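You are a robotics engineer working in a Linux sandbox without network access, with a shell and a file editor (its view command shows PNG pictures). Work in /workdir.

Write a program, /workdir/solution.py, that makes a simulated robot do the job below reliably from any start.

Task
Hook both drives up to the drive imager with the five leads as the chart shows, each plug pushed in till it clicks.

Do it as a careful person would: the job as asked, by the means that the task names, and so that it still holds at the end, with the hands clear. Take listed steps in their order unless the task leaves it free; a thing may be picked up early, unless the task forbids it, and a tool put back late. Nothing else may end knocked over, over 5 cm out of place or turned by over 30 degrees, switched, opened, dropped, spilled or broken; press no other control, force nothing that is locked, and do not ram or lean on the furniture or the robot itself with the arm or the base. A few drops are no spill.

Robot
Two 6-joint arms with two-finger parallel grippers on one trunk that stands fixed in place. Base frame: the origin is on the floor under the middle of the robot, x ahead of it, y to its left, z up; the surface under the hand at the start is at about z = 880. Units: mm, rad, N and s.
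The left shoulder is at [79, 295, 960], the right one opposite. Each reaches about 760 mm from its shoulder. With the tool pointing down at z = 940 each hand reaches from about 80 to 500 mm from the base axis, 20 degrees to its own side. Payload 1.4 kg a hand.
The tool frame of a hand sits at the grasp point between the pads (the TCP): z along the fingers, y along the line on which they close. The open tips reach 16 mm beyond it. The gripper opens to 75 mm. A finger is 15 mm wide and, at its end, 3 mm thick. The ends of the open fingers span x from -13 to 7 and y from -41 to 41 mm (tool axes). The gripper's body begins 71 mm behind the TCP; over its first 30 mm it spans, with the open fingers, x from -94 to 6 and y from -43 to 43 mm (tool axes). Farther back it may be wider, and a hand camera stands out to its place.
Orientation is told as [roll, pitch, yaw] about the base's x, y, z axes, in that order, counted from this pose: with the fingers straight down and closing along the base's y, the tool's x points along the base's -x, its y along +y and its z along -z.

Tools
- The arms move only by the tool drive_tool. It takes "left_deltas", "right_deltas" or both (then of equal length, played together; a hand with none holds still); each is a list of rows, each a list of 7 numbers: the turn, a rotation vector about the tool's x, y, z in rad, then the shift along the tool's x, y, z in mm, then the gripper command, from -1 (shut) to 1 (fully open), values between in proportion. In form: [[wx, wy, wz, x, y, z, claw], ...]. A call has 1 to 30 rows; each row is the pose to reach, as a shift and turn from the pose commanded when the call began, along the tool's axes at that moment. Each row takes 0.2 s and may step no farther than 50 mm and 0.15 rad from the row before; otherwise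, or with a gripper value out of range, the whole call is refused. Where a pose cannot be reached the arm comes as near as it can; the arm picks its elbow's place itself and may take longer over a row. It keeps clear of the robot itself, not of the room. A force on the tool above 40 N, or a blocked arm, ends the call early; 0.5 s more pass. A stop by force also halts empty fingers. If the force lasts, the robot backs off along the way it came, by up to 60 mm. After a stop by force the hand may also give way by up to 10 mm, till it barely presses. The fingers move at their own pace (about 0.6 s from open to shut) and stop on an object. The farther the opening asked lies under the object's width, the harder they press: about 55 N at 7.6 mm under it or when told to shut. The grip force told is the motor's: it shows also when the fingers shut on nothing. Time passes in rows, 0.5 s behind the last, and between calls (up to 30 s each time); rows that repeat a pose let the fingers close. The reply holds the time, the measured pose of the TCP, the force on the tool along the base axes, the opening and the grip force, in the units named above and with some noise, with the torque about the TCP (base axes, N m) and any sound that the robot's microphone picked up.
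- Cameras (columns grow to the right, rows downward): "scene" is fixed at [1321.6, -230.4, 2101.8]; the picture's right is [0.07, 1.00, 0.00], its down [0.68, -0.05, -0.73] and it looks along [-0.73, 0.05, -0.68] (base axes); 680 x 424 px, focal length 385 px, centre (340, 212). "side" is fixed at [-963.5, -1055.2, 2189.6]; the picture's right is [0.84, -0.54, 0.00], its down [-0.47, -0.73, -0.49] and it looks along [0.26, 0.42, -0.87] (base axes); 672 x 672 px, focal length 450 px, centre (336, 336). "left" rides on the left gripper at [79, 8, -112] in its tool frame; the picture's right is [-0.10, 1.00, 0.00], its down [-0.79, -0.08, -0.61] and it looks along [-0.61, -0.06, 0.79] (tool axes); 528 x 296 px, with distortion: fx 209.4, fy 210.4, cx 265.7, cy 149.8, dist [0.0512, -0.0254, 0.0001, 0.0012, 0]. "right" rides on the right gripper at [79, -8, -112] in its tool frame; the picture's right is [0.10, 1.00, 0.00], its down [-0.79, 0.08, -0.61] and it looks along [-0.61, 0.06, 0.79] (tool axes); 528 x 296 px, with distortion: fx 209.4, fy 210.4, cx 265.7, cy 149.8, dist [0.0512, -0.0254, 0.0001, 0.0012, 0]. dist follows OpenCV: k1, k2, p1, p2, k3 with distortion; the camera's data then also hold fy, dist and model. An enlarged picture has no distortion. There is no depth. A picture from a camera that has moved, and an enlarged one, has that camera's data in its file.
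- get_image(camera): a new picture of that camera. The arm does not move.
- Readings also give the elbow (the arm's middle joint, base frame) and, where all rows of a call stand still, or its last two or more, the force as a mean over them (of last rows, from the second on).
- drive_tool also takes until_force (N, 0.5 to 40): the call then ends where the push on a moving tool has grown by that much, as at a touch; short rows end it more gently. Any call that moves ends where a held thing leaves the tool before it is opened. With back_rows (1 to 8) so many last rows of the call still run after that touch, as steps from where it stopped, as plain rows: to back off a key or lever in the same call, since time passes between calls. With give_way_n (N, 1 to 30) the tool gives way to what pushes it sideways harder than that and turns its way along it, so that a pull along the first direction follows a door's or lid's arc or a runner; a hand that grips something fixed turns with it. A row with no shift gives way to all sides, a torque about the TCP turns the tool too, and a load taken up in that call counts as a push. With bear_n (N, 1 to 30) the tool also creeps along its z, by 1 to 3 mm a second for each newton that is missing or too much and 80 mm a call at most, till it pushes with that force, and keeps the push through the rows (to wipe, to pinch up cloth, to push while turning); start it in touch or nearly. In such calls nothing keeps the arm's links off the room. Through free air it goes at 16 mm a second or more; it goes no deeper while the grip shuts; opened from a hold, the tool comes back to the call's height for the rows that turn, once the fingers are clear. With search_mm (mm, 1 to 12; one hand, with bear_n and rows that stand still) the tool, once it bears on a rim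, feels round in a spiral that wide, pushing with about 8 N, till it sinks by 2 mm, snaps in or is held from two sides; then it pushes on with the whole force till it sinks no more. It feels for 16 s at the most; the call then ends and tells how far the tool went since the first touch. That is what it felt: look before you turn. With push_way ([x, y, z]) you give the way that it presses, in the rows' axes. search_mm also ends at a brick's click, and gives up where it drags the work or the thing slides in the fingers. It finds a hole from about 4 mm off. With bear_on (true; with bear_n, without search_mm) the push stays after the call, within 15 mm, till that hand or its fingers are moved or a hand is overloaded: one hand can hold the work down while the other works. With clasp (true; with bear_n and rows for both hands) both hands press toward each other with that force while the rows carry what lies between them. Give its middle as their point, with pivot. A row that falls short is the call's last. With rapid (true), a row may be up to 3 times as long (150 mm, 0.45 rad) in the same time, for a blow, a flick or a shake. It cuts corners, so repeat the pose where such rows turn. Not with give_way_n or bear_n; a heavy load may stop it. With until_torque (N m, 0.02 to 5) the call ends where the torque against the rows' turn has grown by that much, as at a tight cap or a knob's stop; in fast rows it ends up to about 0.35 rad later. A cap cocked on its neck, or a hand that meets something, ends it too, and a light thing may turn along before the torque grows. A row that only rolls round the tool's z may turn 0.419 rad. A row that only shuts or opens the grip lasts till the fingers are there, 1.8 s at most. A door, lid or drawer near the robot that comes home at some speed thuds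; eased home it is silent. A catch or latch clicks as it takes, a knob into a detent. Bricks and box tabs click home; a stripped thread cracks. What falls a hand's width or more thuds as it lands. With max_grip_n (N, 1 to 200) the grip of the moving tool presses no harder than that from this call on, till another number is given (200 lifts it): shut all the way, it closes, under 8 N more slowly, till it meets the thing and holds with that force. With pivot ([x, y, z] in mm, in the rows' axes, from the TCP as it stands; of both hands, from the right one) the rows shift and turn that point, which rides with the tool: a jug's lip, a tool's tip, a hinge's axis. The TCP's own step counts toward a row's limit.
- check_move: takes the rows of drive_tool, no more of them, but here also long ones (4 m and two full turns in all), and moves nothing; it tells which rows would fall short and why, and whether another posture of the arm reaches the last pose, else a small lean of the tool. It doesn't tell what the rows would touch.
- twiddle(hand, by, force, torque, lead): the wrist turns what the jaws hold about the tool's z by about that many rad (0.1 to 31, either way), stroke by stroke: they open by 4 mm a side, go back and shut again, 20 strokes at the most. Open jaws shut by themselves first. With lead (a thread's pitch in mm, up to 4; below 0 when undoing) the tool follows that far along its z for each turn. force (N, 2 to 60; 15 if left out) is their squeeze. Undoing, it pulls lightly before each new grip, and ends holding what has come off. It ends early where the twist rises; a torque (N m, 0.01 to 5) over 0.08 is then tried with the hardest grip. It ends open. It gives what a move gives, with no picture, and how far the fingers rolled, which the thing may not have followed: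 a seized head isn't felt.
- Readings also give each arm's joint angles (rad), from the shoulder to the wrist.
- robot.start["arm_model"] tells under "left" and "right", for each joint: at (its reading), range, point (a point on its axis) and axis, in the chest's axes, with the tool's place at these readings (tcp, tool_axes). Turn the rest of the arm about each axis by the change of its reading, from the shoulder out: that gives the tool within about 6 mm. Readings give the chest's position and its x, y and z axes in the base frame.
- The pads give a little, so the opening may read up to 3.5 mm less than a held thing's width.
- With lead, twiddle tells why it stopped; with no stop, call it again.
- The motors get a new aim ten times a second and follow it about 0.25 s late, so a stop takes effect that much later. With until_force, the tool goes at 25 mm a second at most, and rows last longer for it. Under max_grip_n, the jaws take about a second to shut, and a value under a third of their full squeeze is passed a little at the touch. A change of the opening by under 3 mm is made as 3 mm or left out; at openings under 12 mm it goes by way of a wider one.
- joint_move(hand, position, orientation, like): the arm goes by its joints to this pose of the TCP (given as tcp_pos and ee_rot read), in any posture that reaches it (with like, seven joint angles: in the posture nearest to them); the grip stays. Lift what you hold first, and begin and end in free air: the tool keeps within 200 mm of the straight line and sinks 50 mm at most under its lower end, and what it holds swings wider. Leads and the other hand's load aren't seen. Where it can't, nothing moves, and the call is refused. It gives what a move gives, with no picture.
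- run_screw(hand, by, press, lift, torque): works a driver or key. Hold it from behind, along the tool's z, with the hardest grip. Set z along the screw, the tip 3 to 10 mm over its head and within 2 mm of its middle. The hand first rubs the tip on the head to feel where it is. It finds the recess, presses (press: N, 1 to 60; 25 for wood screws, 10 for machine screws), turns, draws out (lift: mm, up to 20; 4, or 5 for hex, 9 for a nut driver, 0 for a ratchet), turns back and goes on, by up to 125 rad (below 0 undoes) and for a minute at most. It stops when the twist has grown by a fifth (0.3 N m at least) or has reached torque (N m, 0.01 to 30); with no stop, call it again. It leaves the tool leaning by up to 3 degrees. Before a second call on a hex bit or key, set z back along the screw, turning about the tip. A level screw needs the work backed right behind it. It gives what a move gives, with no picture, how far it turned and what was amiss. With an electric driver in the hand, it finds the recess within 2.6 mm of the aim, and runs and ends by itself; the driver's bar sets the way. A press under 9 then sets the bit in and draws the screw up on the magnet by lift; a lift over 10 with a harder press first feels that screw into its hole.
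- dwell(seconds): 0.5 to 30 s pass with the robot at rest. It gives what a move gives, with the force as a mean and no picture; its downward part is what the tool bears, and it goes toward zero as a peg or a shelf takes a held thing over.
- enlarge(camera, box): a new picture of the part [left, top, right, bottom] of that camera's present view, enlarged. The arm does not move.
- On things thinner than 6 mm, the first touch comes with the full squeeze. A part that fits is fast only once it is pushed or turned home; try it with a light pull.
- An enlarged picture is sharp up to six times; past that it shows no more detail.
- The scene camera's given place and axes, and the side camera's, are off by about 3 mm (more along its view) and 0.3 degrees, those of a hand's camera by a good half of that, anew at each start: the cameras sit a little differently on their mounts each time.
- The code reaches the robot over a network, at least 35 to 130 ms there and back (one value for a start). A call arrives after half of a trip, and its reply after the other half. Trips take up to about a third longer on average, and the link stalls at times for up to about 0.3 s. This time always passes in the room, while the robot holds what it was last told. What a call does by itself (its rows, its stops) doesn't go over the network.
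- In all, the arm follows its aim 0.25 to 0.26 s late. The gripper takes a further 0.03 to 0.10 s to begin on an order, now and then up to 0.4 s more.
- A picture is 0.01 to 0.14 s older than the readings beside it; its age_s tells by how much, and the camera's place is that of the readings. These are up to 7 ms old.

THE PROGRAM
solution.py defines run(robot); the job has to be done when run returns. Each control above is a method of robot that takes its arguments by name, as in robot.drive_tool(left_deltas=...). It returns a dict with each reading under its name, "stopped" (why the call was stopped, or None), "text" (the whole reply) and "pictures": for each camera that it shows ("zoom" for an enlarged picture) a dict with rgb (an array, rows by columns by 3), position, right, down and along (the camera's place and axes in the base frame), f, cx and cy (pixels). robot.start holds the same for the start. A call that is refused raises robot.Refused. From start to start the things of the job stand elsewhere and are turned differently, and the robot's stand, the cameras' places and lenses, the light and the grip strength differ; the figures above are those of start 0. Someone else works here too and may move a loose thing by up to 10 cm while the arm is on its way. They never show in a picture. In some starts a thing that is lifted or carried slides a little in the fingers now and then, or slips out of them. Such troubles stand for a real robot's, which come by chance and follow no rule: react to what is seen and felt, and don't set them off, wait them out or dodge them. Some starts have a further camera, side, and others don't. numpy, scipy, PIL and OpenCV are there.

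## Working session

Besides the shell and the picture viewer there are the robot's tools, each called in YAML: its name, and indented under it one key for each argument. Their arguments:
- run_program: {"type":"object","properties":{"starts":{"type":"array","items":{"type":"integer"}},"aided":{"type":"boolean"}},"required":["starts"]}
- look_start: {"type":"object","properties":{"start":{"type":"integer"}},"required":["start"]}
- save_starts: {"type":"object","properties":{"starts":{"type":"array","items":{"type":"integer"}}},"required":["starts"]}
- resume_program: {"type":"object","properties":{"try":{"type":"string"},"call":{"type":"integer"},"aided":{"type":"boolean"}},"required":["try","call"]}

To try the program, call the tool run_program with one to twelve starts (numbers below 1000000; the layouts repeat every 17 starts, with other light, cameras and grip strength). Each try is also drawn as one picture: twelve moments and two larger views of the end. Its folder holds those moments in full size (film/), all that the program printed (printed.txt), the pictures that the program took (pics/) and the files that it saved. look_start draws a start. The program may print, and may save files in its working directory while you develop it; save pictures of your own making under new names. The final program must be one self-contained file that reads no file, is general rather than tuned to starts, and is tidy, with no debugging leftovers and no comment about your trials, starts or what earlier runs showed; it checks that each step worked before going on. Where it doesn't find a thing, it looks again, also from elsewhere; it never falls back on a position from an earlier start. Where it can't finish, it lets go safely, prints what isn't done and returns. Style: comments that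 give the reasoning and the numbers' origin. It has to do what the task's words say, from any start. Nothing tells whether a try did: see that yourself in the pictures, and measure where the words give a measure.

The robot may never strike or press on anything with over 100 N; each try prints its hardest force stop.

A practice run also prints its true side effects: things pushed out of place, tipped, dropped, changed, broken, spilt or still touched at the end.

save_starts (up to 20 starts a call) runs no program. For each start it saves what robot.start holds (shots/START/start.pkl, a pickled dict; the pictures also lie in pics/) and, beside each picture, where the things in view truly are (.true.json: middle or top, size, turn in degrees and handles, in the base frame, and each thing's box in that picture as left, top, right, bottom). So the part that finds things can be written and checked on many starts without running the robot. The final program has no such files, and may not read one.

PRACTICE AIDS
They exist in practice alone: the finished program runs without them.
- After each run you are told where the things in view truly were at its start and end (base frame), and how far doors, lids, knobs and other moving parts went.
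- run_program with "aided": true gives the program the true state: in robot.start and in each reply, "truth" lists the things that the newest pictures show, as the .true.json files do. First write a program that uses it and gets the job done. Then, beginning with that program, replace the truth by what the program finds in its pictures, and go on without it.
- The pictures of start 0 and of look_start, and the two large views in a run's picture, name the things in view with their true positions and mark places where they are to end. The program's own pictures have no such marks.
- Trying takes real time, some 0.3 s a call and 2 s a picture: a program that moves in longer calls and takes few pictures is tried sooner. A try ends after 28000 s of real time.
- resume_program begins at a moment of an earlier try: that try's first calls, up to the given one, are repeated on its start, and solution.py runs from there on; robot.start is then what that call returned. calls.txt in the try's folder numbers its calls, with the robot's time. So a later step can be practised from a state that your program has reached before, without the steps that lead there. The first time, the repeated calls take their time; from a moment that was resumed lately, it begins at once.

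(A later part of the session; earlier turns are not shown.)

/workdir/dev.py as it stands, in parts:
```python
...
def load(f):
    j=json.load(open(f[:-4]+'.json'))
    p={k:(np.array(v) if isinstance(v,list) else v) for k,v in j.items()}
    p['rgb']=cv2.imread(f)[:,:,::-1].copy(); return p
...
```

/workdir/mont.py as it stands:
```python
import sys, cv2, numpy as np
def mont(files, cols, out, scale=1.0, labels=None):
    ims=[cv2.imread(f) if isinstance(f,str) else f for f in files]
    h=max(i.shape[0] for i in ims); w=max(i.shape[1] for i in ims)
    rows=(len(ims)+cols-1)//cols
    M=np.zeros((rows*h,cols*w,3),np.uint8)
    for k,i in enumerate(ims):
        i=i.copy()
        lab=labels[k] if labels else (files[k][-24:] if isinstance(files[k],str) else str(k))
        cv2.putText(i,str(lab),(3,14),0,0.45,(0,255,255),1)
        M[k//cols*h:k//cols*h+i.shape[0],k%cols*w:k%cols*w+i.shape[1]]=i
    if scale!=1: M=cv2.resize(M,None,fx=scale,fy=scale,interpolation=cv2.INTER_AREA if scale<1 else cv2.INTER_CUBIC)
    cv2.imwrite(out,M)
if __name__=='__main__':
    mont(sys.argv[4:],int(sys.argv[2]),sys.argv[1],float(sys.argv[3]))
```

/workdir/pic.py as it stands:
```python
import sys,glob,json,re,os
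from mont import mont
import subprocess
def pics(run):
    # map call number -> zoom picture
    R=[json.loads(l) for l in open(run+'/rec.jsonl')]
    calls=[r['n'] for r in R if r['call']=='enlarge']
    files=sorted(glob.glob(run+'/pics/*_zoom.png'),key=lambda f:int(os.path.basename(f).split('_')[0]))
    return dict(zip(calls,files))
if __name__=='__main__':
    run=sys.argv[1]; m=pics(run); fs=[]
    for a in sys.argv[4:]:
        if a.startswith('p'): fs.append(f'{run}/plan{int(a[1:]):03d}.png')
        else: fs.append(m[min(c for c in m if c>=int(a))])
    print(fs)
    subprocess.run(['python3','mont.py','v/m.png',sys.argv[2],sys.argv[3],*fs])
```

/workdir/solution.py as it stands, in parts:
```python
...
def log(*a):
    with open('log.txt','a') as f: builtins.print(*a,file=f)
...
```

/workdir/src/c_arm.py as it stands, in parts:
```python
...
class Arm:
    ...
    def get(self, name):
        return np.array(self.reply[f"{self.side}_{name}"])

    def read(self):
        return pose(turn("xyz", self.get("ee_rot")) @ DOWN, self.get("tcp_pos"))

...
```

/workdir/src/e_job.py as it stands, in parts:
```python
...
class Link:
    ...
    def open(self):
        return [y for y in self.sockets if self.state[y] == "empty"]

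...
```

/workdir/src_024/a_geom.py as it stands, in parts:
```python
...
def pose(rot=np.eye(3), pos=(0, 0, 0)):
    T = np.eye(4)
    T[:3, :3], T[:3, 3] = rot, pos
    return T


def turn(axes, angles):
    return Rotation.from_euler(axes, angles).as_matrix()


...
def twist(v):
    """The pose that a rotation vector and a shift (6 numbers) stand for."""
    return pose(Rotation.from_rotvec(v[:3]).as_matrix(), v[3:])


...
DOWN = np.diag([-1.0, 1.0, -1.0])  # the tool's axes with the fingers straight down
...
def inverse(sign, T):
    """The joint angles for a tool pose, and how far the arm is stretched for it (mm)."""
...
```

```bash
cd /workdir && python3 - <<'E'
import json
R=[json.loads(l) for l in open('/workdir/runs/030_start43/rec.jsonl')]
for r in R:
    if 97<=r['n']<=106 or 68<=r['n']<=75:
        q=r['r']; print(r['n'],r['call'],len(r['kw'].get('left_deltas',[])),{k:v for k,v in q.items() if k in('stopped','heard','left_tcp_pos','left_width','left_wrist_force','clock')}); 
print(R[101]['text'])
E
python3 pic.py runs/030_start43 2 1.2 85 92 115 110
```

```text
68 drive_tool 4 {'stopped': None, 'clock': 116.8, 'left_tcp_pos': [203.1, -49.4, 756.9], 'left_wrist_force': [-0.1, 2.2, 1.4], 'left_width': 1.8}
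69 drive_tool 3 {'stopped': None, 'clock': 118.1, 'left_tcp_pos': [203.5, -48.2, 779.4], 'left_wrist_force': [-1.0, 0.6, -0.3], 'left_width': 1.8}
70 drive_tool 30 {'stopped': None, 'clock': 124.9, 'left_tcp_pos': [286.9, -69.1, 1001.2], 'left_wrist_force': [3.0, -3.4, 1.7], 'left_width': 1.6}
71 drive_tool 26 {'stopped': None, 'clock': 130.8, 'left_tcp_pos': [444.3, 269.9, 974.6], 'left_wrist_force': [3.0, -0.9, 0.3], 'left_width': 1.6}
72 drive_tool 16 {'stopped': None, 'clock': 134.7, 'left_tcp_pos': [263.3, 269.0, 772.7], 'left_wrist_force': [0.3, -0.1, 0.3], 'left_width': 1.6}
73 drive_tool 2 {'stopped': None, 'clock': 135.9, 'left_tcp_pos': [262.0, 269.9, 771.9], 'left_wrist_force': [0.7, -0.3, 0.1], 'left_width': 29.6}
74 drive_tool 4 {'stopped': None, 'clock': 137.4, 'left_tcp_pos': [258.7, 270.7, 881.1], 'left_wrist_force': [0.4, 0.4, -0.9], 'left_width': 29.6}
75 drive_tool 18 {'stopped': None, 'clock': 141.7, 'left_tcp_pos': [234.5, 372.2, 1152.0], 'left_wrist_force': [0.7, -0.4, 0.9], 'left_width': 75.0}
97 drive_tool 2 {'stopped': None, 'clock': 176.5, 'left_tcp_pos': [263.6, 299.4, 761.2], 'left_wrist_force': [0.1, -0.5, -0.7], 'left_width': 22.1}
98 drive_tool 2 {'stopped': None, 'clock': 177.5, 'left_tcp_pos': [264.0, 298.7, 759.7], 'left_wrist_force': [-0.5, -0.5, 2.3], 'left_width': 21.9}
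99 drive_tool 4 {'stopped': None, 'clock': 179.2, 'left_tcp_pos': [264.2, 298.7, 759.7], 'left_wrist_force': [-0.3, -0.3, 1.9], 'left_width': 1.9}
100 drive_tool 3 {'stopped': None, 'clock': 180.4, 'left_tcp_pos': [262.9, 299.9, 783.0], 'left_wrist_force': [-0.3, -0.2, -0.4], 'left_width': 1.9}
101 drive_tool 22 {'stopped': None, 'clock': 185.5, 'left_tcp_pos': [442.9, 268.9, 951.9], 'left_wrist_force': [1.5, -0.2, 0.3], 'left_width': 1.9}
102 drive_tool 15 {'stopped': None, 'clock': 189.2, 'left_tcp_pos': [258.3, 268.7, 773.5], 'left_wrist_force': [0.5, 0.1, 0.9], 'left_width': 1.8}
103 drive_tool 2 {'stopped': None, 'clock': 190.7, 'left_tcp_pos': [257.8, 269.1, 772.7], 'left_wrist_force': [0.2, -1.0, -0.6], 'left_width': 29.8}
104 drive_tool 4 {'stopped': None, 'clock': 192.1, 'left_tcp_pos': [255.3, 270.7, 879.0], 'left_wrist_force': [-0.5, 0.0, -1.2], 'left_width': 29.8}
105 drive_tool 18 {'stopped': None, 'clock': 196.5, 'left_tcp_pos': [233.9, 373.9, 1152.1], 'left_wrist_force': [1.6, -0.3, 2.0], 'left_width': 74.9}
106 drive_tool 0 {'stopped': None, 'clock': 198.7, 'left_tcp_pos': [233.8, 373.6, 1152.1], 'left_wrist_force': [-0.7, -0.7, -0.7], 'left_width': 74.9}
clock: 189.2
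left_tcp_pos: [258.3, 268.7, 773.5]
left_ee_rot: [0.049, -0.005, -1.601]
left_wrist_force: [0.5, 0.1, 0.9]
left_ft_torque: [0.0, 0.02, 0.03]
left_width: 1.8
left_finger_force: 59.3
left_joint angles: [0.374, 0.14, 0.0, 2.639, 0.316, 1.583, -1.227]
left_elbow: [113.0, 279.3, 1221.1]
righ
['runs/030_start43/pics/105_zoom.png', 'runs/030_start43/pics/112_zoom.png', 'runs/030_start43/pics/140_zoom.png', 'runs/030_start43/pics/133_zoom.png']
```

View /workdir/v/m.png

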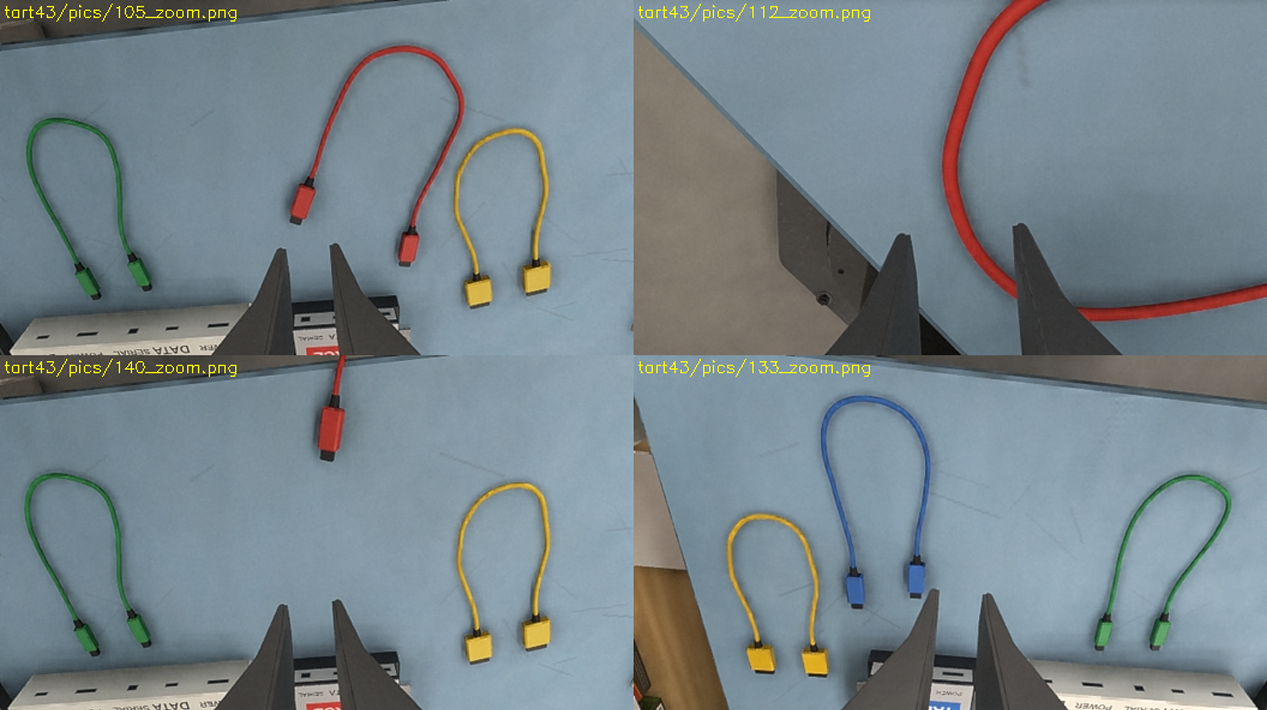

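```bash
cd /workdir && cp solution.py sol_keep.py && python3 - <<'E'
import json
R=[json.loads(l) for l in open('/workdir/runs/030_start43/rec.jsonl')]
rows={r['n']:r['kw'] for r in R if 101<=r['n']<=105}
open('/workdir/solution.py','w').write('''
import numpy as np
ROWS=%r
def outside(robot,X,r,cam):
    p=P[cam]
    d=np.array(X,float)-p['position']; u,v=p['cx']+p['f']*(d@p['right'])/(d@p['along']), p['cy']+p['f']*(d@p['down'])/(d@p['along'])
    h=r*p['f']/np.linalg.norm(d); H,W=p['rgb'].shape[:2]
    robot.enlarge(camera=cam,box=[int(max(0,u-h)),int(max(0,v-h*H/W)),int(min(W,u+h)),int(min(H,v+h*H/W))])
P={}
def run(robot):
    P['scene']=robot.get_image(camera='scene')['pictures']['scene']
    def shots():
        robot.get_image(camera='left'); outside(robot,(330,260,800),300,'scene')
    shots()
    for n in (102,103,104,105):
        r=robot.drive_tool(**ROWS[n]); print(n,r['left_tcp_pos'],r['left_width'],r.get('heard')); shots()
'''%rows)
E
```

```text
(no output)
```

resume_program:
  try: "030_start43"
  call: 101

```text
start 43: the program ran to its end; ended at 198 s after 15 calls; force stops 0; side effects: none; picture: runs/031_start43/film.png
truly, at the start (base frame, mm): red data lead middle [260.0, -65.0, 743.0]; red data plug middle [355.0, -46.0, 745.0], turned -96.0 degrees; red data plug middle [350.0, -101.0, 745.0], turned -95.0 degrees; yellow power lead middle [386.0, 374.0, 743.0]; yellow power plug middle [470.0, 421.0, 745.0], turned -78.0 degrees; yellow power plug middle [482.0, 367.0, 745.0], turned -78.0 degrees; green serial lead middle [341.0, 2.0, 743.0]; green serial plug middle [430.0, 31.0, 745.0], turned -84.0 degrees; green serial plug middle [436.0, -24.0, 745.0], turned -84.0 degrees; yellow power lead middle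 [409.0, -343.0, 743.0]; yellow power plug middle [501.0, -313.0, 745.0], turned -89.0 degrees; yellow power plug middle [502.0, -369.0, 745.0], turned -89.0 degrees; blue data lead middle [322.0, 135.0, 743.0]; blue data plug middle [418.0, 139.0, 745.0], turned -104.0 degrees; blue data plug middle [405.0, 85.0, 745.0], turned -104.0 degrees
truly, at the end (base frame, mm): red data lead middle [309.0, 274.0, 744.0]; red data plug middle [395.0, 226.0, 747.0], turned 87.0 degrees; red data plug middle [406.0, 309.0, 745.0], turned 91.0 degrees; yellow power lead middle [386.0, 376.0, 743.0]; yellow power plug middle [470.0, 421.0, 745.0], turned -78.0 degrees; yellow power plug middle [482.0, 367.0, 745.0], turned -79.0 degrees; green serial lead middle [341.0, 4.0, 743.0]; green serial plug middle [430.0, 31.0, 745.0], turned -84.0 degrees; yellow power lead middle [409.0, -343.0, 743.0]; yellow power plug middle [501.0, -313.0, 745.0], turned -89.0 degrees; yellow power plug middle [502.0, -369.0, 745.0], turned -89.0 degrees; blue data lead middle [310.0, -247.0, 743.0]; blue data plug middle [393.0, -212.0, 745.0], turned -89.0 degrees; blue data plug middle [411.0, -268.0, 745.0], turned -87.0 degrees; plug-in power module middle [320.0, 573.0, 763.0], turned -90.0 degrees
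102 [260.5, 267.4, 773.1] 1.9 None
103 [259.0, 268.6, 772.7] 29.9 None
104 [254.8, 270.6, 878.8] 29.9 None
105 [233.5, 372.6, 1152.1] 75.0 None
```

```bash
cd /workdir && ls runs/031_start43/pics | tail -14; fs=$(ls runs/031_start43/pics/*left.png | tail -5); fz=$(ls runs/031_start43/pics/*zoom.png | tail -5); python3 mont.py v/m.png 5 0.6 $fs $fz
```

```text
130_zoom.json
130_zoom.png
132_left.json
132_left.png
133_zoom.json
133_zoom.png
135_left.json
135_left.png
136_zoom.json
136_zoom.png
139_left.json
139_left.png
140_zoom.json
140_zoom.png
```

View /workdir/v/m.png

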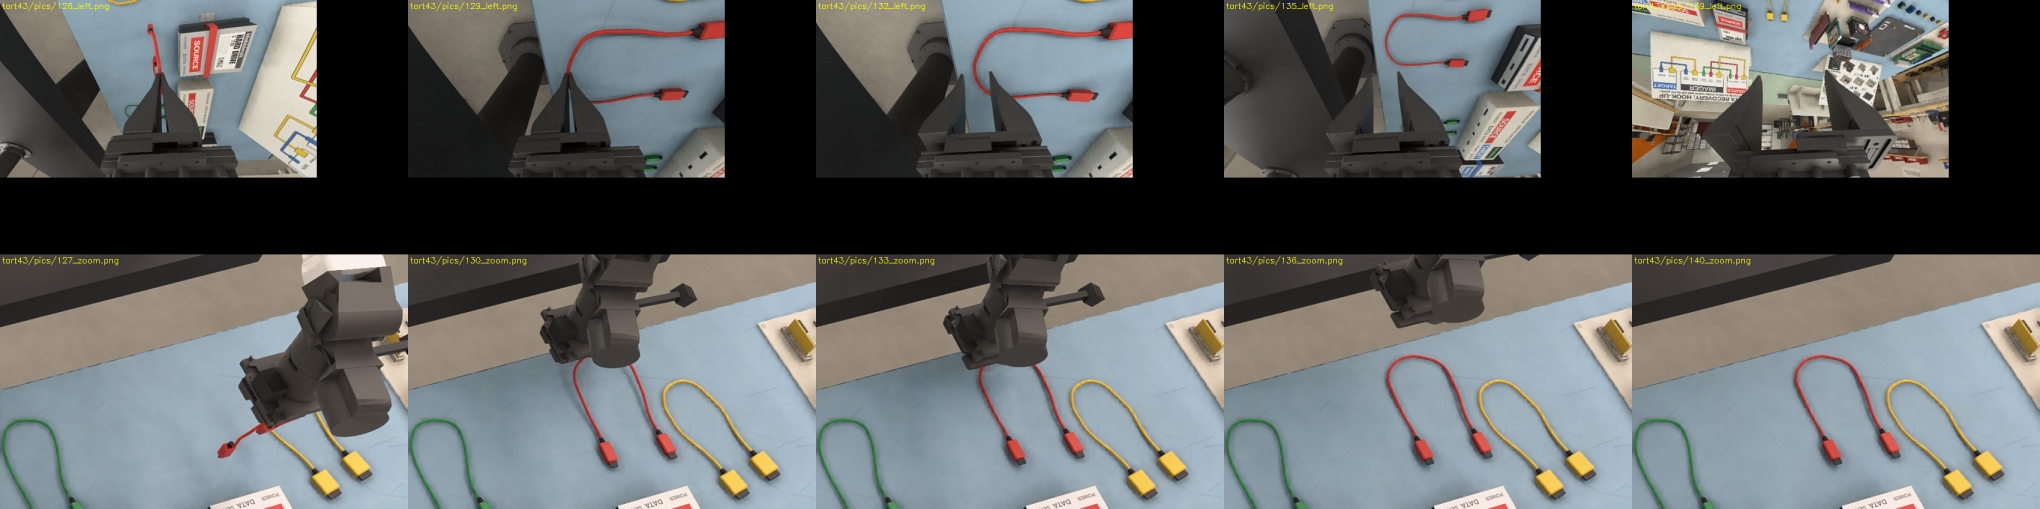

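```bash
cd /workdir && sed -i 's/for n in (102,103,104,105)/for n in (103,104,105)/' solution.py && tail -7 solution.py
```

```text
def run(robot):
    P['scene']=robot.get_image(camera='scene')['pictures']['scene']
    def shots():
        robot.get_image(camera='left'); outside(robot,(330,260,800),300,'scene')
    shots()
    for n in (103,104,105):
        r=robot.drive_tool(**ROWS[n]); print(n,r['left_tcp_pos'],r['left_width'],r.get('heard')); shots()
```

resume_program:
  try: "030_start43"
  call: 102

```text
start 43: the program ran to its end; ended at 198 s after 12 calls; force stops 0; side effects: none; picture: runs/032_start43/film.png
truly, at the start (base frame, mm): red data lead middle [260.0, -65.0, 743.0]; red data plug middle [355.0, -46.0, 745.0], turned -96.0 degrees; red data plug middle [350.0, -101.0, 745.0], turned -95.0 degrees; yellow power lead middle [386.0, 374.0, 743.0]; yellow power plug middle [470.0, 421.0, 745.0], turned -78.0 degrees; yellow power plug middle [482.0, 367.0, 745.0], turned -78.0 degrees; green serial lead middle [341.0, 2.0, 743.0]; green serial plug middle [430.0, 31.0, 745.0], turned -84.0 degrees; green serial plug middle [436.0, -24.0, 745.0], turned -84.0 degrees; yellow power lead middle [409.0, -343.0, 743.0]; yellow power plug middle [501.0, -313.0, 745.0], turned -89.0 degrees; yellow power plug middle [502.0, -369.0, 745.0], turned -89.0 degrees; blue data lead middle [322.0, 135.0, 743.0]; blue data plug middle [418.0, 139.0, 745.0], turned -104.0 degrees; blue data plug middle [405.0, 85.0, 745.0], turned -104.0 degrees
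truly, at the end (base frame, mm): red data lead middle [222.0, 238.0, 653.0]; red data plug middle [306.0, 241.0, 749.0], turned -78.0 degrees; yellow power lead middle [386.0, 376.0, 743.0]; yellow power plug middle [470.0, 421.0, 745.0], turned -78.0 degrees; yellow power plug middle [482.0, 367.0, 745.0], turned -79.0 degrees; green serial lead middle [341.0, 4.0, 743.0]; green serial plug middle [430.0, 31.0, 745.0], turned -84.0 degrees; yellow power lead middle [409.0, -343.0, 743.0]; yellow power plug middle [501.0, -313.0, 745.0], turned -89.0 degrees; yellow power plug middle [502.0, -369.0, 745.0], turned -89.0 degrees; blue data lead middle [310.0, -247.0, 743.0]; blue data plug middle [393.0, -212.0, 745.0], turned -89.0 degrees; blue data plug middle [411.0, -268.0, 745.0], turned -87.0 degrees; plug-in power module middle [320.0, 573.0, 763.0], turned -90.0 degrees
103 [257.6, 269.2, 772.7] 29.8 None
104 [255.6, 270.4, 878.9] 29.8 None
105 [233.2, 373.2, 1152.2] 74.9 None
```

```bash
cd /workdir && fs=$(ls runs/032_start43/pics/*left.png | tail -4); fz=$(ls runs/032_start43/pics/*zoom.png | tail -4); python3 mont.py v/m.png 4 0.75 $fs $fz
```

```text
(no output)
```

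View /workdir/v/m.png

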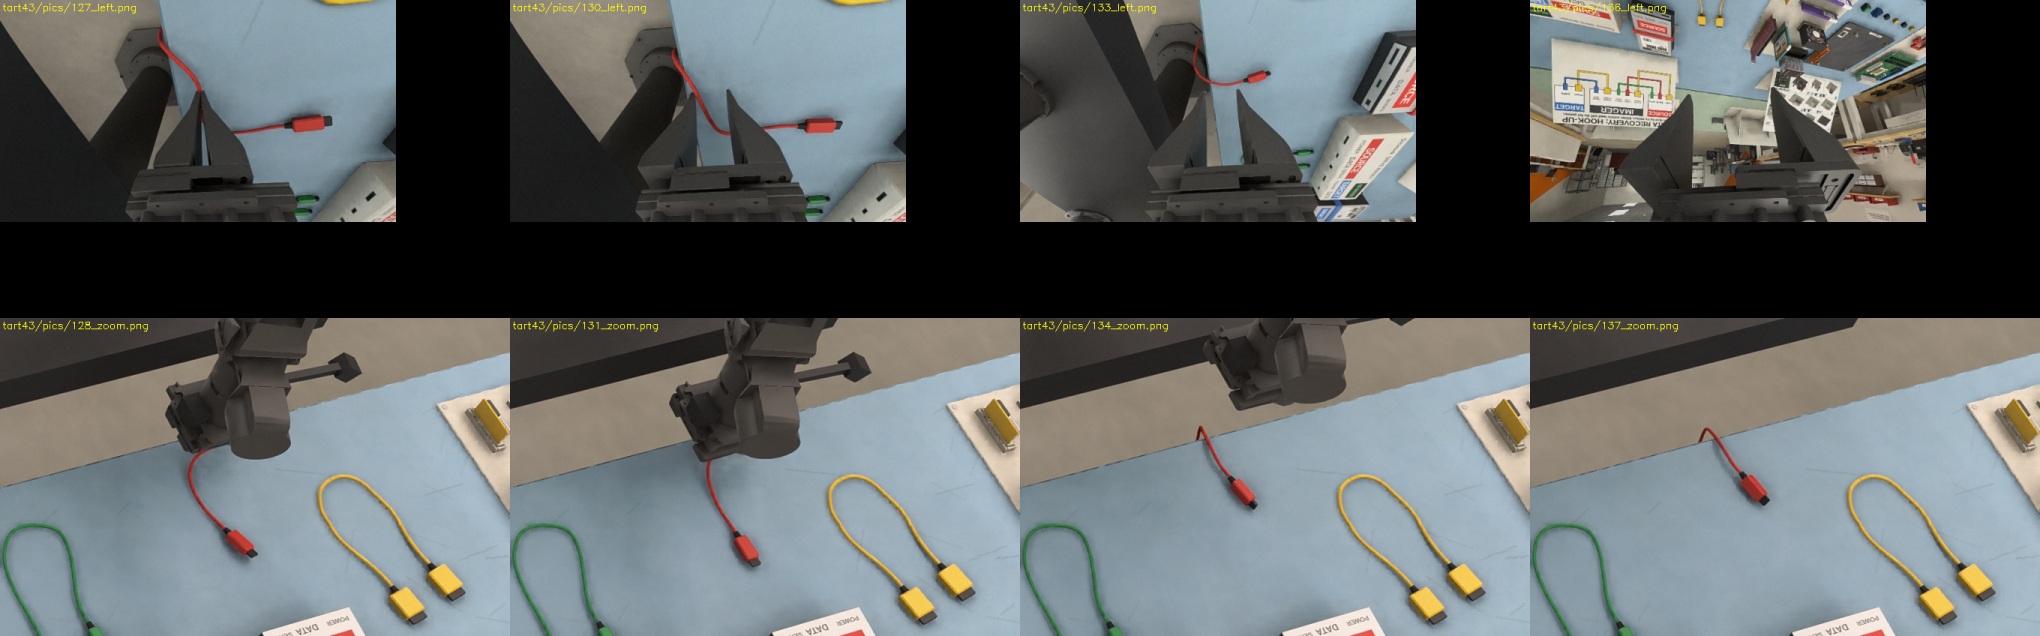

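```bash
cd /workdir && cp sol_keep.py solution.py && cat > lay.py <<'E'
import sys,glob,re,json,numpy as np
for run in sorted(sum([glob.glob(f'runs/{a}_*') for a in sys.argv[1:]],[])):
    R={r['n']:r for r in map(json.loads,open(run+'/rec.jsonl'))}
    out=[]; lg=None
    for l in open(run+'/log.txt'):
        m=re.match(r'CARRY (\w+) .* longer ([\d.]+)',l)
        if m: lg=float(m[2])
        m=re.match(r'(\d+)\s+laid (\w+) \[(.*?)\].*cmd-read \[(.*?)\].* w ([\d.]+)',l)
        if m and float(m[5])<4 and float(m[5])>0.8:
            n=int(m[1]); s=m[2]; p=np.array(m[3].split(),float); z0=R[n]['r'][s+'_tcp_pos'][2]-p[2]
            out.append('%s%+.0f/%+.0f'%(s[0],R[n-1]['r'][s+'_tcp_pos'][2]-z0-(16+lg+45-12),p[2]-21))
    print(run[5:],' '.join(out))
E
python3 lay.py 028 030; grep -n "BOOT_LENGTH\|HALF_BODY\|TIP_LENGTH" src/b*.py | head -4; sed -n 1,111p src/a_geom.py
```

```text
028_start17 r-3/+2 l+1/+1 l+1/+1 r-5/+2
028_start18 r-2/+0 l+1/+1 l+2/+0 l+0/+1 r-2/+1
028_start19 r-2/+1 l+1/+0 l+7/+1 l-1/+1 l+0/+1 l-2/-0 r-4/-0
028_start22 r+1/+0 l-3/+2 l-1/+1 l-0/+0 r-4/+1
028_start23 l-2/+1 r+2/+3 r-1/+1 r-0/+2
028_start24 r+0/+1 l-3/+2 l-0/+0 r-0/+2
028_start26 l+1/+0 r-5/+1 r-4/+2 l-0/+2 l+0/+2 r-2/+2
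028_start27 r-0/+1 l+1/+3 l-2/+1 r-1/+1 r-1/+1 r-1/+2
028_start28 r-2/+1 l-2/+1 l+0/-0 r-4/+3
028_start30 r-2/+1 l+0/+2 l-1/+1 r-2/+2 r-2/+1 r-2/+1
028_start31 r-4/+1 l-1/+1 l-4/+1 r-3/+0
028_start33 r+12/+16 l+19/+20 l-0/+1 r-3/+2 r-3/+1
030_start34 r-1/+1 l+0/+3 l-0/+2 l-0/+1 r-3/-0
030_start37 l-1/+2 r+1/+1 l-1/+1 l-0/+2 r-4/+1 r-3/+2
030_start38 l+2/+0 r+2/-0 r+3/+0 l+2/+1
030_start39 r+2/+0 l-3/+1 l+1/+0 r-3/-1
030_start42 r-1/+1 l+1/+1 l+0/+1 r-3/+1
030_start43 r-3/+1 l+12/+12 l+14/+13 l+13/+12 l+1/+1 r-3/+1 r-3/+0
030_start44 r+1/+1 l+1/+1 l+1/-0 r-1/+1 r-2/+2
030_start46 l-1/+2 r-0/+1 r-0/+1 l-1/+3
030_start47 r-3/+3 l-1/+1 l-3/+1 r-1/+1 r+0/+0
030_start49 l-4/+2 r-1/+1 l-2/+1 l-1/+2 r-0/+2
030_start50 r+70/+48 l+20/+19 r-2/+1 r-1/+3 r-0/-1 r-3/+1
030_start53 r-3/+1 l-2/+1 l+0/+1 r-2/+2
src/b2_plug.py:8:HALF_BODY, THICKNESS, TIP_LENGTH, BOOT_LENGTH, CHAMFER = 14.0, 11.0, 7.0, 8.0, 1.5
src/b2_plug.py:48:    half = np.array([HALF_BODY, WIDTH[kind] / 2, THICKNESS / 2])
src/b2_plug.py:50:    tip = signs * np.r_[TIP_LENGTH, TIP[kind]] / 2 + [HALF_BODY + TIP_LENGTH / 2, 0, 0]
src/b2_plug.py:52:                     for x, r in zip((-HALF_BODY, -HALF_BODY - BOOT_LENGTH), BOOT_RADII)])
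import itertools

import cv2
import numpy as np
from scipy import ndimage
from scipy.spatial.transform import Rotation

# ---------------------------------------------------------------- poses (4 x 4, mm)


def pose(rot=np.eye(3), pos=(0, 0, 0)):
    T = np.eye(4)
    T[:3, :3], T[:3, 3] = rot, pos
    return T


def turn(axes, angles):
    return Rotation.from_euler(axes, angles).as_matrix()


def shift(x=0, y=0, z=0):
    return pose(pos=(x, y, z))


def twist(v):
    """The pose that a rotation vector and a shift (6 numbers) stand for."""
    return pose(Rotation.from_rotvec(v[:3]).as_matrix(), v[3:])


def untwist(T):
    return np.r_[Rotation.from_matrix(T[:3, :3]).as_rotvec(), T[:3, 3]]


def inv(T):
    return pose(T[:3, :3].T, -T[:3, :3].T @ T[:3, 3])


def apply(T, points):
    return np.asarray(points, float) @ T[:3, :3].T + T[:3, 3]


def heading(T):
    return np.arctan2(T[1, 0], T[0, 0])


def wrap(angle):
    return (angle + np.pi) % (2 * np.pi) - np.pi


DOWN = np.diag([-1.0, 1.0, -1.0])  # the tool's axes with the fingers straight down


def tool_pose(pos, yaw, tilt):
    """Fingers closing level, leaning forward by tilt, the hand facing yaw."""
    return pose(turn("ZY", [yaw, -tilt]) @ DOWN, pos)


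# ---------------------------------------------------------------- the arm's geometry

# Link lengths from the joint axes in robot.start["arm_model"].
SHOULDER_OUT, UPPER_ARM, FOREARM, WRIST_LINK = 20.0, 264.0, 252.3, 74.0
FOREARM_CRANK = 0.24                     # the elbow reads this with the arm straight
WRIST_IN_TOOL = np.array([-44.1, 0.0, -166.3])
# The joints' ranges with a little to spare (the first is kept to the front); the straight arm
# is 516 mm long.
JOINT_LOW = np.array([-1.3, -1.48, 0.1, -1.48, 0.1, -2.0])
JOINT_HIGH = np.array([1.45, 2.0, 2.99, 1.48, 3.04, 2.0])
MOST_STRETCH = 505.0


def arm_root(sign):
    return np.array([60.0, 300.0 * sign, 960.0])


def arm_frames(sign, q):
    """The tool's pose, and a point and the direction of each joint's axis (base frame)."""
    swing = turn("z", -sign * q[0])
    points = [arm_root(sign), arm_root(sign) + swing[:, 0] * SHOULDER_OUT]
    angles = q[1], q[1] + q[2] - FOREARM_CRANK, q[1] + q[2] + q[3]
    for length, angle in zip((UPPER_ARM, FOREARM, WRIST_LINK), angles):
        points.append(points[-1] + swing @ [length * np.sin(angle), 0, length * np.cos(angle)])
    pitched = swing @ turn("y", angles[2] - np.pi)
    rot = pitched @ turn("XZ", [sign * (q[4] - np.pi / 2), sign * q[5]]) @ DOWN
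    axes = [(0, 0, -sign)] + [swing[:, 1]] * 3 + [sign * pitched[:, 0], -sign * rot[:, 2]]
    return pose(rot, points[-1] - rot @ WRIST_IN_TOOL), np.array(points + points[-1:]), np.array(axes)


def forward(sign, q):
    return arm_frames(sign, q)[0]


def inverse(sign, T):
    """The joint angles for a tool pose, and how far the arm is stretched for it (mm)."""
    wrist = apply(T, WRIST_IN_TOOL) - arm_root(sign)
    swing = np.arctan2(wrist[1], wrist[0])
    pitch, lean, roll = Rotation.from_matrix(turn("z", -swing) @ T[:3, :3] @ DOWN).as_euler("YXZ")
    out = np.hypot(*wrist[:2]) - SHOULDER_OUT + WRIST_LINK * np.sin(pitch)
    up = wrist[2] + WRIST_LINK * np.cos(pitch)
    stretch = np.hypot(out, up)
    bend = np.arccos(np.clip((stretch**2 - UPPER_ARM**2 - FOREARM**2) / (2 * UPPER_ARM * FOREARM), -1, 1))
    lift = np.arctan2(out, up) - np.arctan2(FOREARM * np.sin(bend), UPPER_ARM + FOREARM * np.cos(bend))
    elbow = bend + FOREARM_CRANK
    return np.array([-sign * swing, lift, elbow, np.pi + pitch - lift - elbow,
                     np.pi / 2 + sign * lean, sign * roll]), stretch


def jacobian(sign, q, point):
    """Turn (rad) and shift (mm) of a point that rides on the tool, for each joint's turn."""
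    _, points, axes = arm_frames(sign, q)
    return np.c_[axes, np.cross(axes, point - points)].T
```

```bash
cd /workdir && cat > drift.py <<'E'
import sys,json,pickle,numpy as np
exec(open('src/a_geom.py').read())
np.set_printoptions(suppress=True,precision=1,linewidth=200)
run,side,hi=sys.argv[1],sys.argv[2],int(sys.argv[3]); lo=int(sys.argv[4]) if len(sys.argv)>4 else 0
sign=1 if side=='left' else -1
S=pickle.load(open(run+'/start.pkl','rb'))
rd=lambda r: pose(turn('xyz',r[side+'_ee_rot'])@DOWN,r[side+'_tcp_pos'])
told=rd(S); print('start',told[:3,3],S[side+'_joint angles'])
for r in map(json.loads,open(run+'/rec.jsonl')):
    if r['n']>hi: break
    if r['call']=='joint_move' and r['kw']['hand']==side: told=pose(turn('xyz',r['kw']['orientation'])@DOWN,r['kw']['position'])
    rows=r['kw'].get(side+'_deltas') if r['call']=='drive_tool' else None
    if rows:
        told=told@twist(np.array(rows[-1][:6])); T=rd(r['r'])
        if r['n']>=lo: print(r['n'],len(rows),T[:3,3],'cmd-read',(told-T)[:3,3],np.round(1000*(inverse(sign,told)[0]-inverse(sign,T)[0])).astype(int),np.round(r['r'][side+'_joint angles'],2).tolist(),r['r']['stopped'] or '',[k for k in r['r'] if not k.startswith(('left','right','chest','clock','stopped'))])
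        if r['r']['stopped']: told=T
E
python3 drift.py runs/030_start43 left 66; python3 drift.py runs/030_start50 right 50 | cut -c1-170;  python3 drift.py runs/028_start33 left 60 | cut -c1-170
```

```text
start [298.2 149.9 977.5] [0.485, 0.18, 0.0, 1.641, 1.319, 1.564, 0.485]
1 10 [ 234.4  372.5 1138.2] cmd-read [0.6 1.5 1.8] [ -9   8 -12   4  -4  -2] [-0.39, -0.47, 0.0, 1.56, 1.45, 1.58, 0.0]  []
3 10 [450.8 170.1 968. ] cmd-read [-0.8 -0.1  2. ] [  0   4 -14  14  -4  -5] [0.29, 0.7, 0.0, 0.91, 1.46, 1.57, 0.3]  []
6 12 [ 233.8  372.1 1139.8] cmd-read [1.2 1.9 0.2] [-8  5 -2 -4 -2  1] [-0.39, -0.47, 0.0, 1.55, 1.46, 1.57, 0.0]  []
16 7 [279.7 220.6 997.1] cmd-read [ 2.9 -1.1 -0.3] [ -1  11 -10  -2  -2   0] [0.31, -0.03, 0.0, 1.78, 1.34, 1.58, 0.27]  []
19 2 [279.8 220.6 996.9] cmd-read [ 2.8 -1.1 -0.1] [ 1  9 -9 -2  0  1] [0.31, -0.03, 0.0, 1.78, 1.34, 1.58, 0.27]  []
21 9 [ 233.8  372.5 1140.9] cmd-read [ 1.2  1.5 -0.9] [-13   0   6  -9 -10  -5] [-0.39, -0.46, 0.0, 1.54, 1.46, 1.58, 0.0]  []
47 7 [281.7 214.4 999.7] cmd-read [-0.9 -1.6 -1.9] [ 8  0  7 -6  2  4] [0.32, -0.02, 0.0, 1.76, 1.35, 1.58, 0.29]  []
50 2 [281.4 214.3 998.8] cmd-read [-0.6 -1.5 -1. ] [ 8 -3  7 -7  3  5] [0.32, -0.02, 0.0, 1.76, 1.35, 1.58, 0.29]  []
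58 8 [207.1 -42.6 888.8] cmd-read [-2.6 -0.2 -2.2] [ 7 -1 10 -9  1  6] [1.06, 0.33, 0.0, 1.8, 0.95, 1.58, 1.88]  []
60 4 [210.3 -50.8 787.5] cmd-read [-2.8  1.7 -0.6] [ 4 -2  6  3  0  1] [1.06, 0.53, 0.0, 1.97, 0.57, 1.58, 1.88]  []
62 9 [203.8 -48.2 759.6] cmd-read [-2.   0.5 -2.4] [ 4  7  0 -1  0 -1] [1.07, 0.59, 0.0, 2.02, 0.46, 1.58, 1.9]  []
63 3 [203.  -49.5 756.9] cmd-read [-1.2  1.8 -2.9] [ 1  8 -1  3  1 -1] [1.08, 0.6, 0.0, 2.02, 0.45, 1.58, 1.9]  []
64 3 [203.  -49.6 756.9] cmd-read [-1.2  1.8 -6.1] [ 1 17  1 -8  1 -1] [1.08, 0.6, 0.0, 2.02, 0.45, 1.58, 1.9]  []
65 3 [203.  -49.6 756.9] cmd-read [-1.1  1.8 -9.3] [  1  27   2 -18   1  -1] [1.08, 0.6, 0.0, 2.02, 0.45, 1.58, 1.9]  []
66 3 [203.  -49.6 756.9] cmd-read [ -1.1   1.8 -12.5] [  1  36   3 -28   1  -1] [1.08, 0.6, 0.0, 2.02, 0.45, 1.58, 1.9]  []
start [ 265.9  -62.8 1007.8] [0.759, 0.286, 0.0, 1.386, 1.468, 1.571, 0.761]
2 11 [ 235.3 -373.1 1139.6] cmd-read [-0.3 -0.9  0.4] [-6  3 -4  3 -2 -3] [-0.39, -0.47, 0.0, 1.56, 1.45, 1.57, 0.0]  []
7 10 [ 450.7 -171.1  969.5] cmd-read [-0.7  1.1  0.5] [  1  13 -23  20  -6   0] [0.29, 0.69, 0.0, 0.93, 1.45, 1.57, 0.29]  []
10 6 [ 285.8 -122.3  994.6] cmd-read [-0.6  1.2  1.5] [ 4 -3 -3  1  0  3] [0.57, 0.17, 0.0, 1.58, 1.37, 1.56, 0.61]  []
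13 2 [ 285.8 -122.1  994.3] cmd-read [-0.6  1.   1.8] [ 5 -2 -6  4  3  2] [0.57, 0.17, 0.0, 1.59, 1.36, 1.56, 0.61]  []
15 10 [ 235.4 -373.4 1140. ] cmd-read [-0.4 -0.6  0. ] [-3 -3  3 -3  2  3] [-0.4, -0.46, 0.0, 1.55, 1.46, 1.57, -0.0]  []
24 14 [228.4  64.5 885. ] cmd-read [-1.9 -0.6  0.3] [ 3 -2  3  3 -1  3] [1.05, 0.6, 0.0, 1.41, 1.09, 1.57, 0.96]  []
26 4 [222.2  62.5 785.2] cmd-read [-1.9  0.9 -1.4] [ 6  4 -1 -1  1  2] [1.05, 0.73, 0.0, 1.64, 0.74, 1.56, 0.97]  []
28 9 [223.1  67.8 760.5] cmd-read [-1.7 -0.8 -7. ] [  3  15   6 -16   0   3] [1.06, 0.79, 0.0, 1.63, 0.68, 1.56, 0.97]  []
29 3 [223.1  67.8 760.5] cmd-read [ -1.8  -0.8 -10.4] [  3  23   8 -25   0   3] [1.06, 0.79, 0.0, 1.63, 0.68, 1.56, 0.97]  []
30 3 [223.1  67.8 760.5] cmd-read [ -1.8  -0.8 -13.7] [  3  30   9 -34   0   3] [1.06, 0.79, 0.0, 1.63, 0.68, 1.56, 0.97]  []
31 3 [223.1  67.8 760.5] cmd-read [ -1.8  -0.8 -17. ] [  3  38  11 -43   0   3] [1.06, 0.79, 0.0, 1.63, 0.68, 1.56, 0.97]  []
32 3 [223.1  67.8 760.5] cmd-read [ -1.8  -0.8 -20.3] [  3  46  12 -52   0   3] [1.06, 0.79, 0.0, 1.63, 0.68, 1.56, 0.97]  []
33 3 [223.1  67.8 760.5] cmd-read [ -1.8  -0.8 -23.6] [  3  53  13 -61   0   3] [1.06, 0.79, 0.0, 1.63, 0.68, 1.56, 0.97]  []
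34 4 [223.4  68.2 760.5] cmd-read [ -2.1  -1.2 -23.6] [  2  56   9 -55  -2   3] [1.06, 0.79, 0.0, 1.63, 0.67, 1.56, 0.97]  []
35 3 [223.9  66.9 788.1] cmd-read [ -0.5   1.3 -15.6] [  3  31  16 -51   2   3] [1.06, 0.73, 0.0, 1.61, 0.76, 1.57, 0.97]  []
36 30 [ 368.8  -55.  1078.1] cmd-read [  0.6  -2.  -16.1] [ -4 -45 134 -95   0  -4] [0.76, 0.38, 0.0, 0.98, 1.45, 1.6, -0.77]  []
37 12 [ 434.6 -190.7 1068.3] cmd-read [  5.  -13.7 -73.4] [-45 111 127 -53 -21 -44] [0.39, 0.4, 0.0, 0.99, 1.52, 1.59, -1.13]  []
38 17 [ 310.5 -174.5  808.7] cmd-read [-38.9 -23.8 -49.5] [-27 152  70 -49 -60 -19] [0.62, 0.19, 0.0, 2.37, 0.38, 1.62, -0.91]  []
39 2 [ 309.8 -175.5  807.4] cmd-read [-38.2 -22.8 -48.2] [-24 152  63 -41 -58 -19] [0.62, 0.19, 0.0, 2.38, 0.37, 1.62, -0.91]  []
40 4 [ 328.9 -157.1  920.9] cmd-read [-18.9 -18.3 -51.3] [-47 112  71 -21 -68 -28] [0.66, -0.08, 0.0, 2.18, 0.67, 1.69, -0.88]  []
42 14 [ 279.1 -130.9  997.5] cmd-read [-0.1 -0.2  0.5] [-3 -2  0  1 -4  4] [0.56, 0.12, 0.0, 1.63, 1.36, 1.57, 0.61]  []
45 2 [ 278.8 -130.5  997.5] cmd-read [ 0.2 -0.6  0.5] [-5 -2  0  0 -5 -2] [0.57, 0.12, 0.0, 1.63, 1.36, 1.57, 0.61]  []
47 10 [ 235.2 -373.2 1139.1] cmd-read [-0.2 -0.8  0.9] [-9  1 -4  1 -6 -2] [-0.39, -0.47, 0.0, 1.56, 1.45, 1.58, 0.0]  []
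start [ 276.9  188.4 1029. ] [0.405, 0.058, 0.0, 1.569, 1.513, 1.573, 0.408]
1 10 [ 235.   372.4 1139. ] cmd-read [0.  1.6 1. ] [-14   0  -3  -2 -10 -10] [-0.39, -0.46, 0.0, 1.55, 1.46, 1.58, 0.01]  []
3 10 [450.3 171.  969.9] cmd-read [-0.3 -1.   0.1] [ 2  1 -1  1 -2  0] [0.29, 0.7, 0.0, 0.9, 1.47, 1.57, 0.29]  []
6 11 [ 233.4  372.7 1139.7] cmd-read [1.6 1.3 0.3] [-7  6 -3 -4 -5 -2] [-0.39, -0.47, 0.0, 1.55, 1.46, 1.57, 0.0]  []
16 7 [280.1 262.2 997.1] cmd-read [-0.5 -0.4 -0.2] [ 1  1  0  2 -3 -5] [0.13, -0.04, 0.0, 1.8, 1.36, 1.56, 0.14]  []
19 2 [279.4 262.  995.9] cmd-read [ 0.2 -0.2  1. ] [-2  1 -5  4 -5 -4] [0.13, -0.04, 0.0, 1.8, 1.36, 1.56, 0.14]  []
21 9 [ 234.1  372.4 1141. ] cmd-read [ 0.9  1.6 -1. ] [-10   2   5  -6  -6  -4] [-0.39, -0.47, 0.0, 1.55, 1.46, 1.58, 0.0]  []
45 7 [279.3 263.5 999.7] cmd-read [ 0.1 -0.6 -1.6] [ 4  6  2 -2  1 -2] [0.13, -0.05, 0.0, 1.79, 1.37, 1.56, 0.14]  []
48 2 [278.9 263.7 998.5] cmd-read [ 0.5 -0.8 -0.4] [ 4  1  0 -3  1  2] [0.13, -0.04, 0.0, 1.79, 1.37, 1.56, 0.14]  []
50 10 [430.2  91.2 787. ] cmd-read [-1.3 -0.2 -1.4] [ 1  2  2 -1 -2  2] [0.55, 0.56, 0.0, 1.96, 0.16, 1.78, 0.45]  []
53 8 [427.1  88.3 761. ] cmd-read [-0.9 -0.1 -2.7] [  2   6   5 -10   2   0] [0.56, 0.62, 0.0, 2.0, 0.04, 1.79, 0.46]  []
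54 3 [427.1  88.7 760.3] cmd-read [-0.9 -0.5 -5.6] [  3  14   6 -21   2   0] [0.56, 0.62, 0.0, 2.0, 0.04, 1.79, 0.46]  []
55 3 [427.1  88.7 760. ] cmd-read [-0.9 -0.5 -8.8] [  3  23   7 -32   2   0] [0.56, 0.62, 0.0, 2.0, 0.04, 1.79, 0.46]  []
56 3 [428.   88.1 759.9] cmd-read [-1.8  0.1 -8.7] [  3  24   2 -18   2   1] [0.56, 0.62, 0.0, 2.01, 0.03, 1.79, 0.46]  []
57 15 [438.9 238.3 793.1] cmd-read [ 0.3  0.6 -1. ] [-2  5 -4  3  1  3] [0.17, 0.4, 0.0, 2.2, 0.01, 1.63, 0.16]  []
60 10 [454.8 242.4 792.1] cmd-read [31.5 -2.4 18.9] [ -2  -7 -25 -93   9  -1] [0.15, 0.44, 0.0, 2.15, 0.01, 1.62, 0.15]  []
```

```bash
cd /workdir && python3 - <<'E'
import json
R=[json.loads(l) for l in open('/workdir/runs/030_start43/rec.jsonl')]
rows={r['n']:r['kw'] for r in R if 62<=r['n']<=69}
open('/workdir/solution.py','w').write('''
import numpy as np
ROWS=%r
def run(robot):
    for n in (63,64,65,66):
        print('CHECK',robot.check_move(**ROWS[n])['text'][:400])
        r=robot.drive_tool(**ROWS[n]); print(n,r['left_tcp_pos'],[k for k in r if not k.startswith(('left','right'))]); print(r['text'][r['text'].find('right_elbow'):] if n in (64,65) else '')
    print('CHECK',robot.check_move(left_deltas=[[0,0,0,0,0,0,0.0]]))
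    print('CHECK',robot.check_move(left_deltas=[[0,0,0,0,0,300,0.0]]))
'''%rows)
E
```

```text
(no output)
```

resume_program:
  try: "030_start43"
  call: 62

```text
start 43: the program ran to its end; ended at 115 s after 10 calls; force stops 0; side effects: wrig red data line is still touched; picture: runs/033_start43/film.png
truly, at the start (base frame, mm): red data lead middle [260.0, -65.0, 743.0]; red data plug middle [355.0, -46.0, 745.0], turned -96.0 degrees; red data plug middle [350.0, -101.0, 745.0], turned -95.0 degrees; yellow power lead middle [386.0, 374.0, 743.0]; yellow power plug middle [470.0, 421.0, 745.0], turned -78.0 degrees; yellow power plug middle [482.0, 367.0, 745.0], turned -78.0 degrees; green serial lead middle [341.0, 2.0, 743.0]; green serial plug middle [430.0, 31.0, 745.0], turned -84.0 degrees; green serial plug middle [436.0, -24.0, 745.0], turned -84.0 degrees; yellow power lead middle [409.0, -343.0, 743.0]; yellow power plug middle [501.0, -313.0, 745.0], turned -89.0 degrees; yellow power plug middle [502.0, -369.0, 745.0], turned -89.0 degrees; blue data lead middle [322.0, 135.0, 743.0]; blue data plug middle [418.0, 139.0, 745.0], turned -104.0 degrees; blue data plug middle [405.0, 85.0, 745.0], turned -104.0 degrees
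truly, at the end (base frame, mm): red data lead middle [260.0, -65.0, 743.0]; red data plug middle [355.0, -46.0, 745.0], turned -95.0 degrees; red data plug middle [350.0, -101.0, 745.0], turned -95.0 degrees; yellow power lead middle [386.0, 374.0, 743.0]; yellow power plug middle [470.0, 421.0, 745.0], turned -78.0 degrees; yellow power plug middle [482.0, 367.0, 745.0], turned -78.0 degrees; green serial lead middle [341.0, 2.0, 743.0]; green serial plug middle [430.0, 31.0, 745.0], turned -84.0 degrees; green serial plug middle [436.0, -24.0, 745.0], turned -84.0 degrees; yellow power lead middle [409.0, -343.0, 743.0]; yellow power plug middle [501.0, -313.0, 745.0], turned -89.0 degrees; yellow power plug middle [502.0, -369.0, 745.0], turned -89.0 degrees; blue data lead middle [310.0, -247.0, 743.0]; blue data plug middle [393.0, -212.0, 745.0], turned -89.0 degrees; blue data plug middle [411.0, -268.0, 745.0], turned -87.0 degrees
CHECK every row is in reach
63 [203.1, -49.7, 757.0] ['stopped', 'text', 'clock', 'chest position', 'chest axes', 'pictures']

CHECK every row is in reach
64 [203.1, -49.7, 757.0] ['stopped', 'text', 'clock', 'chest position', 'chest axes', 'pictures']
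right_elbow: [-29.9, -261.0, 1196.0]
left joints allow a turn about the tool's z of: [0.0, 0.0]
chest position: [-0.2, 0.1, 960.1]
chest axes: [[1.0, 0.0, 0.0], [0.0, 1.0, 0.0], [0.0, 0.0, 1.0]]
CHECK left hand would fall short: row 3 (row 3: the arm would meet the robot's body; short by 3.0 mm and 0.0 rad; no clear posture reaches the last pose from here; it does with the tool turned by [-0.262, -0.017, -0.017] rad about the base axes)
65 [203.1, -49.7, 757.0] ['stopped', 'text', 'clock', 'chest position', 'chest axes', 'pictures']
right_elbow: [-29.9, -261.0, 1196.0]
left joints allow a turn about the tool's z of: [0.0, 0.0]
chest position: [-0.2, 0.1, 960.1]
chest axes: [[1.0, 0.0, 0.0], [0.0, 1.0, 0.0], [0.0, 0.0, 1.0]]
CHECK left hand would fall short: row 3 (row 3: the arm would meet the robot's body; short by 3.0 mm and 0.0 rad; no clear posture reaches the last pose from here; it does with the tool turned by [-0.262, -0.017, -0.017] rad about the base axes)
66 [203.1, -49.7, 757.0] ['stopped', 'text', 'clock', 'chest position', 'chest axes', 'pictures']

CHECK {'stopped': None, 'text': 'every row is in reach', 'every row is in reach': '', 'pictures': {}}
CHECK {'stopped': None, 'text': "left hand would fall short: row 1 (row 1: the arm would meet the robot's body; short by 299.0 mm and 0.0 rad; another posture of the arm reaches the last pose)", 'left hand would fall short': "row 1 (row 1: the arm would meet the robot's body; short by 299.0 mm and 0.0 rad; another posture of the arm reaches the last pose)", 'pictures': {}}
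```

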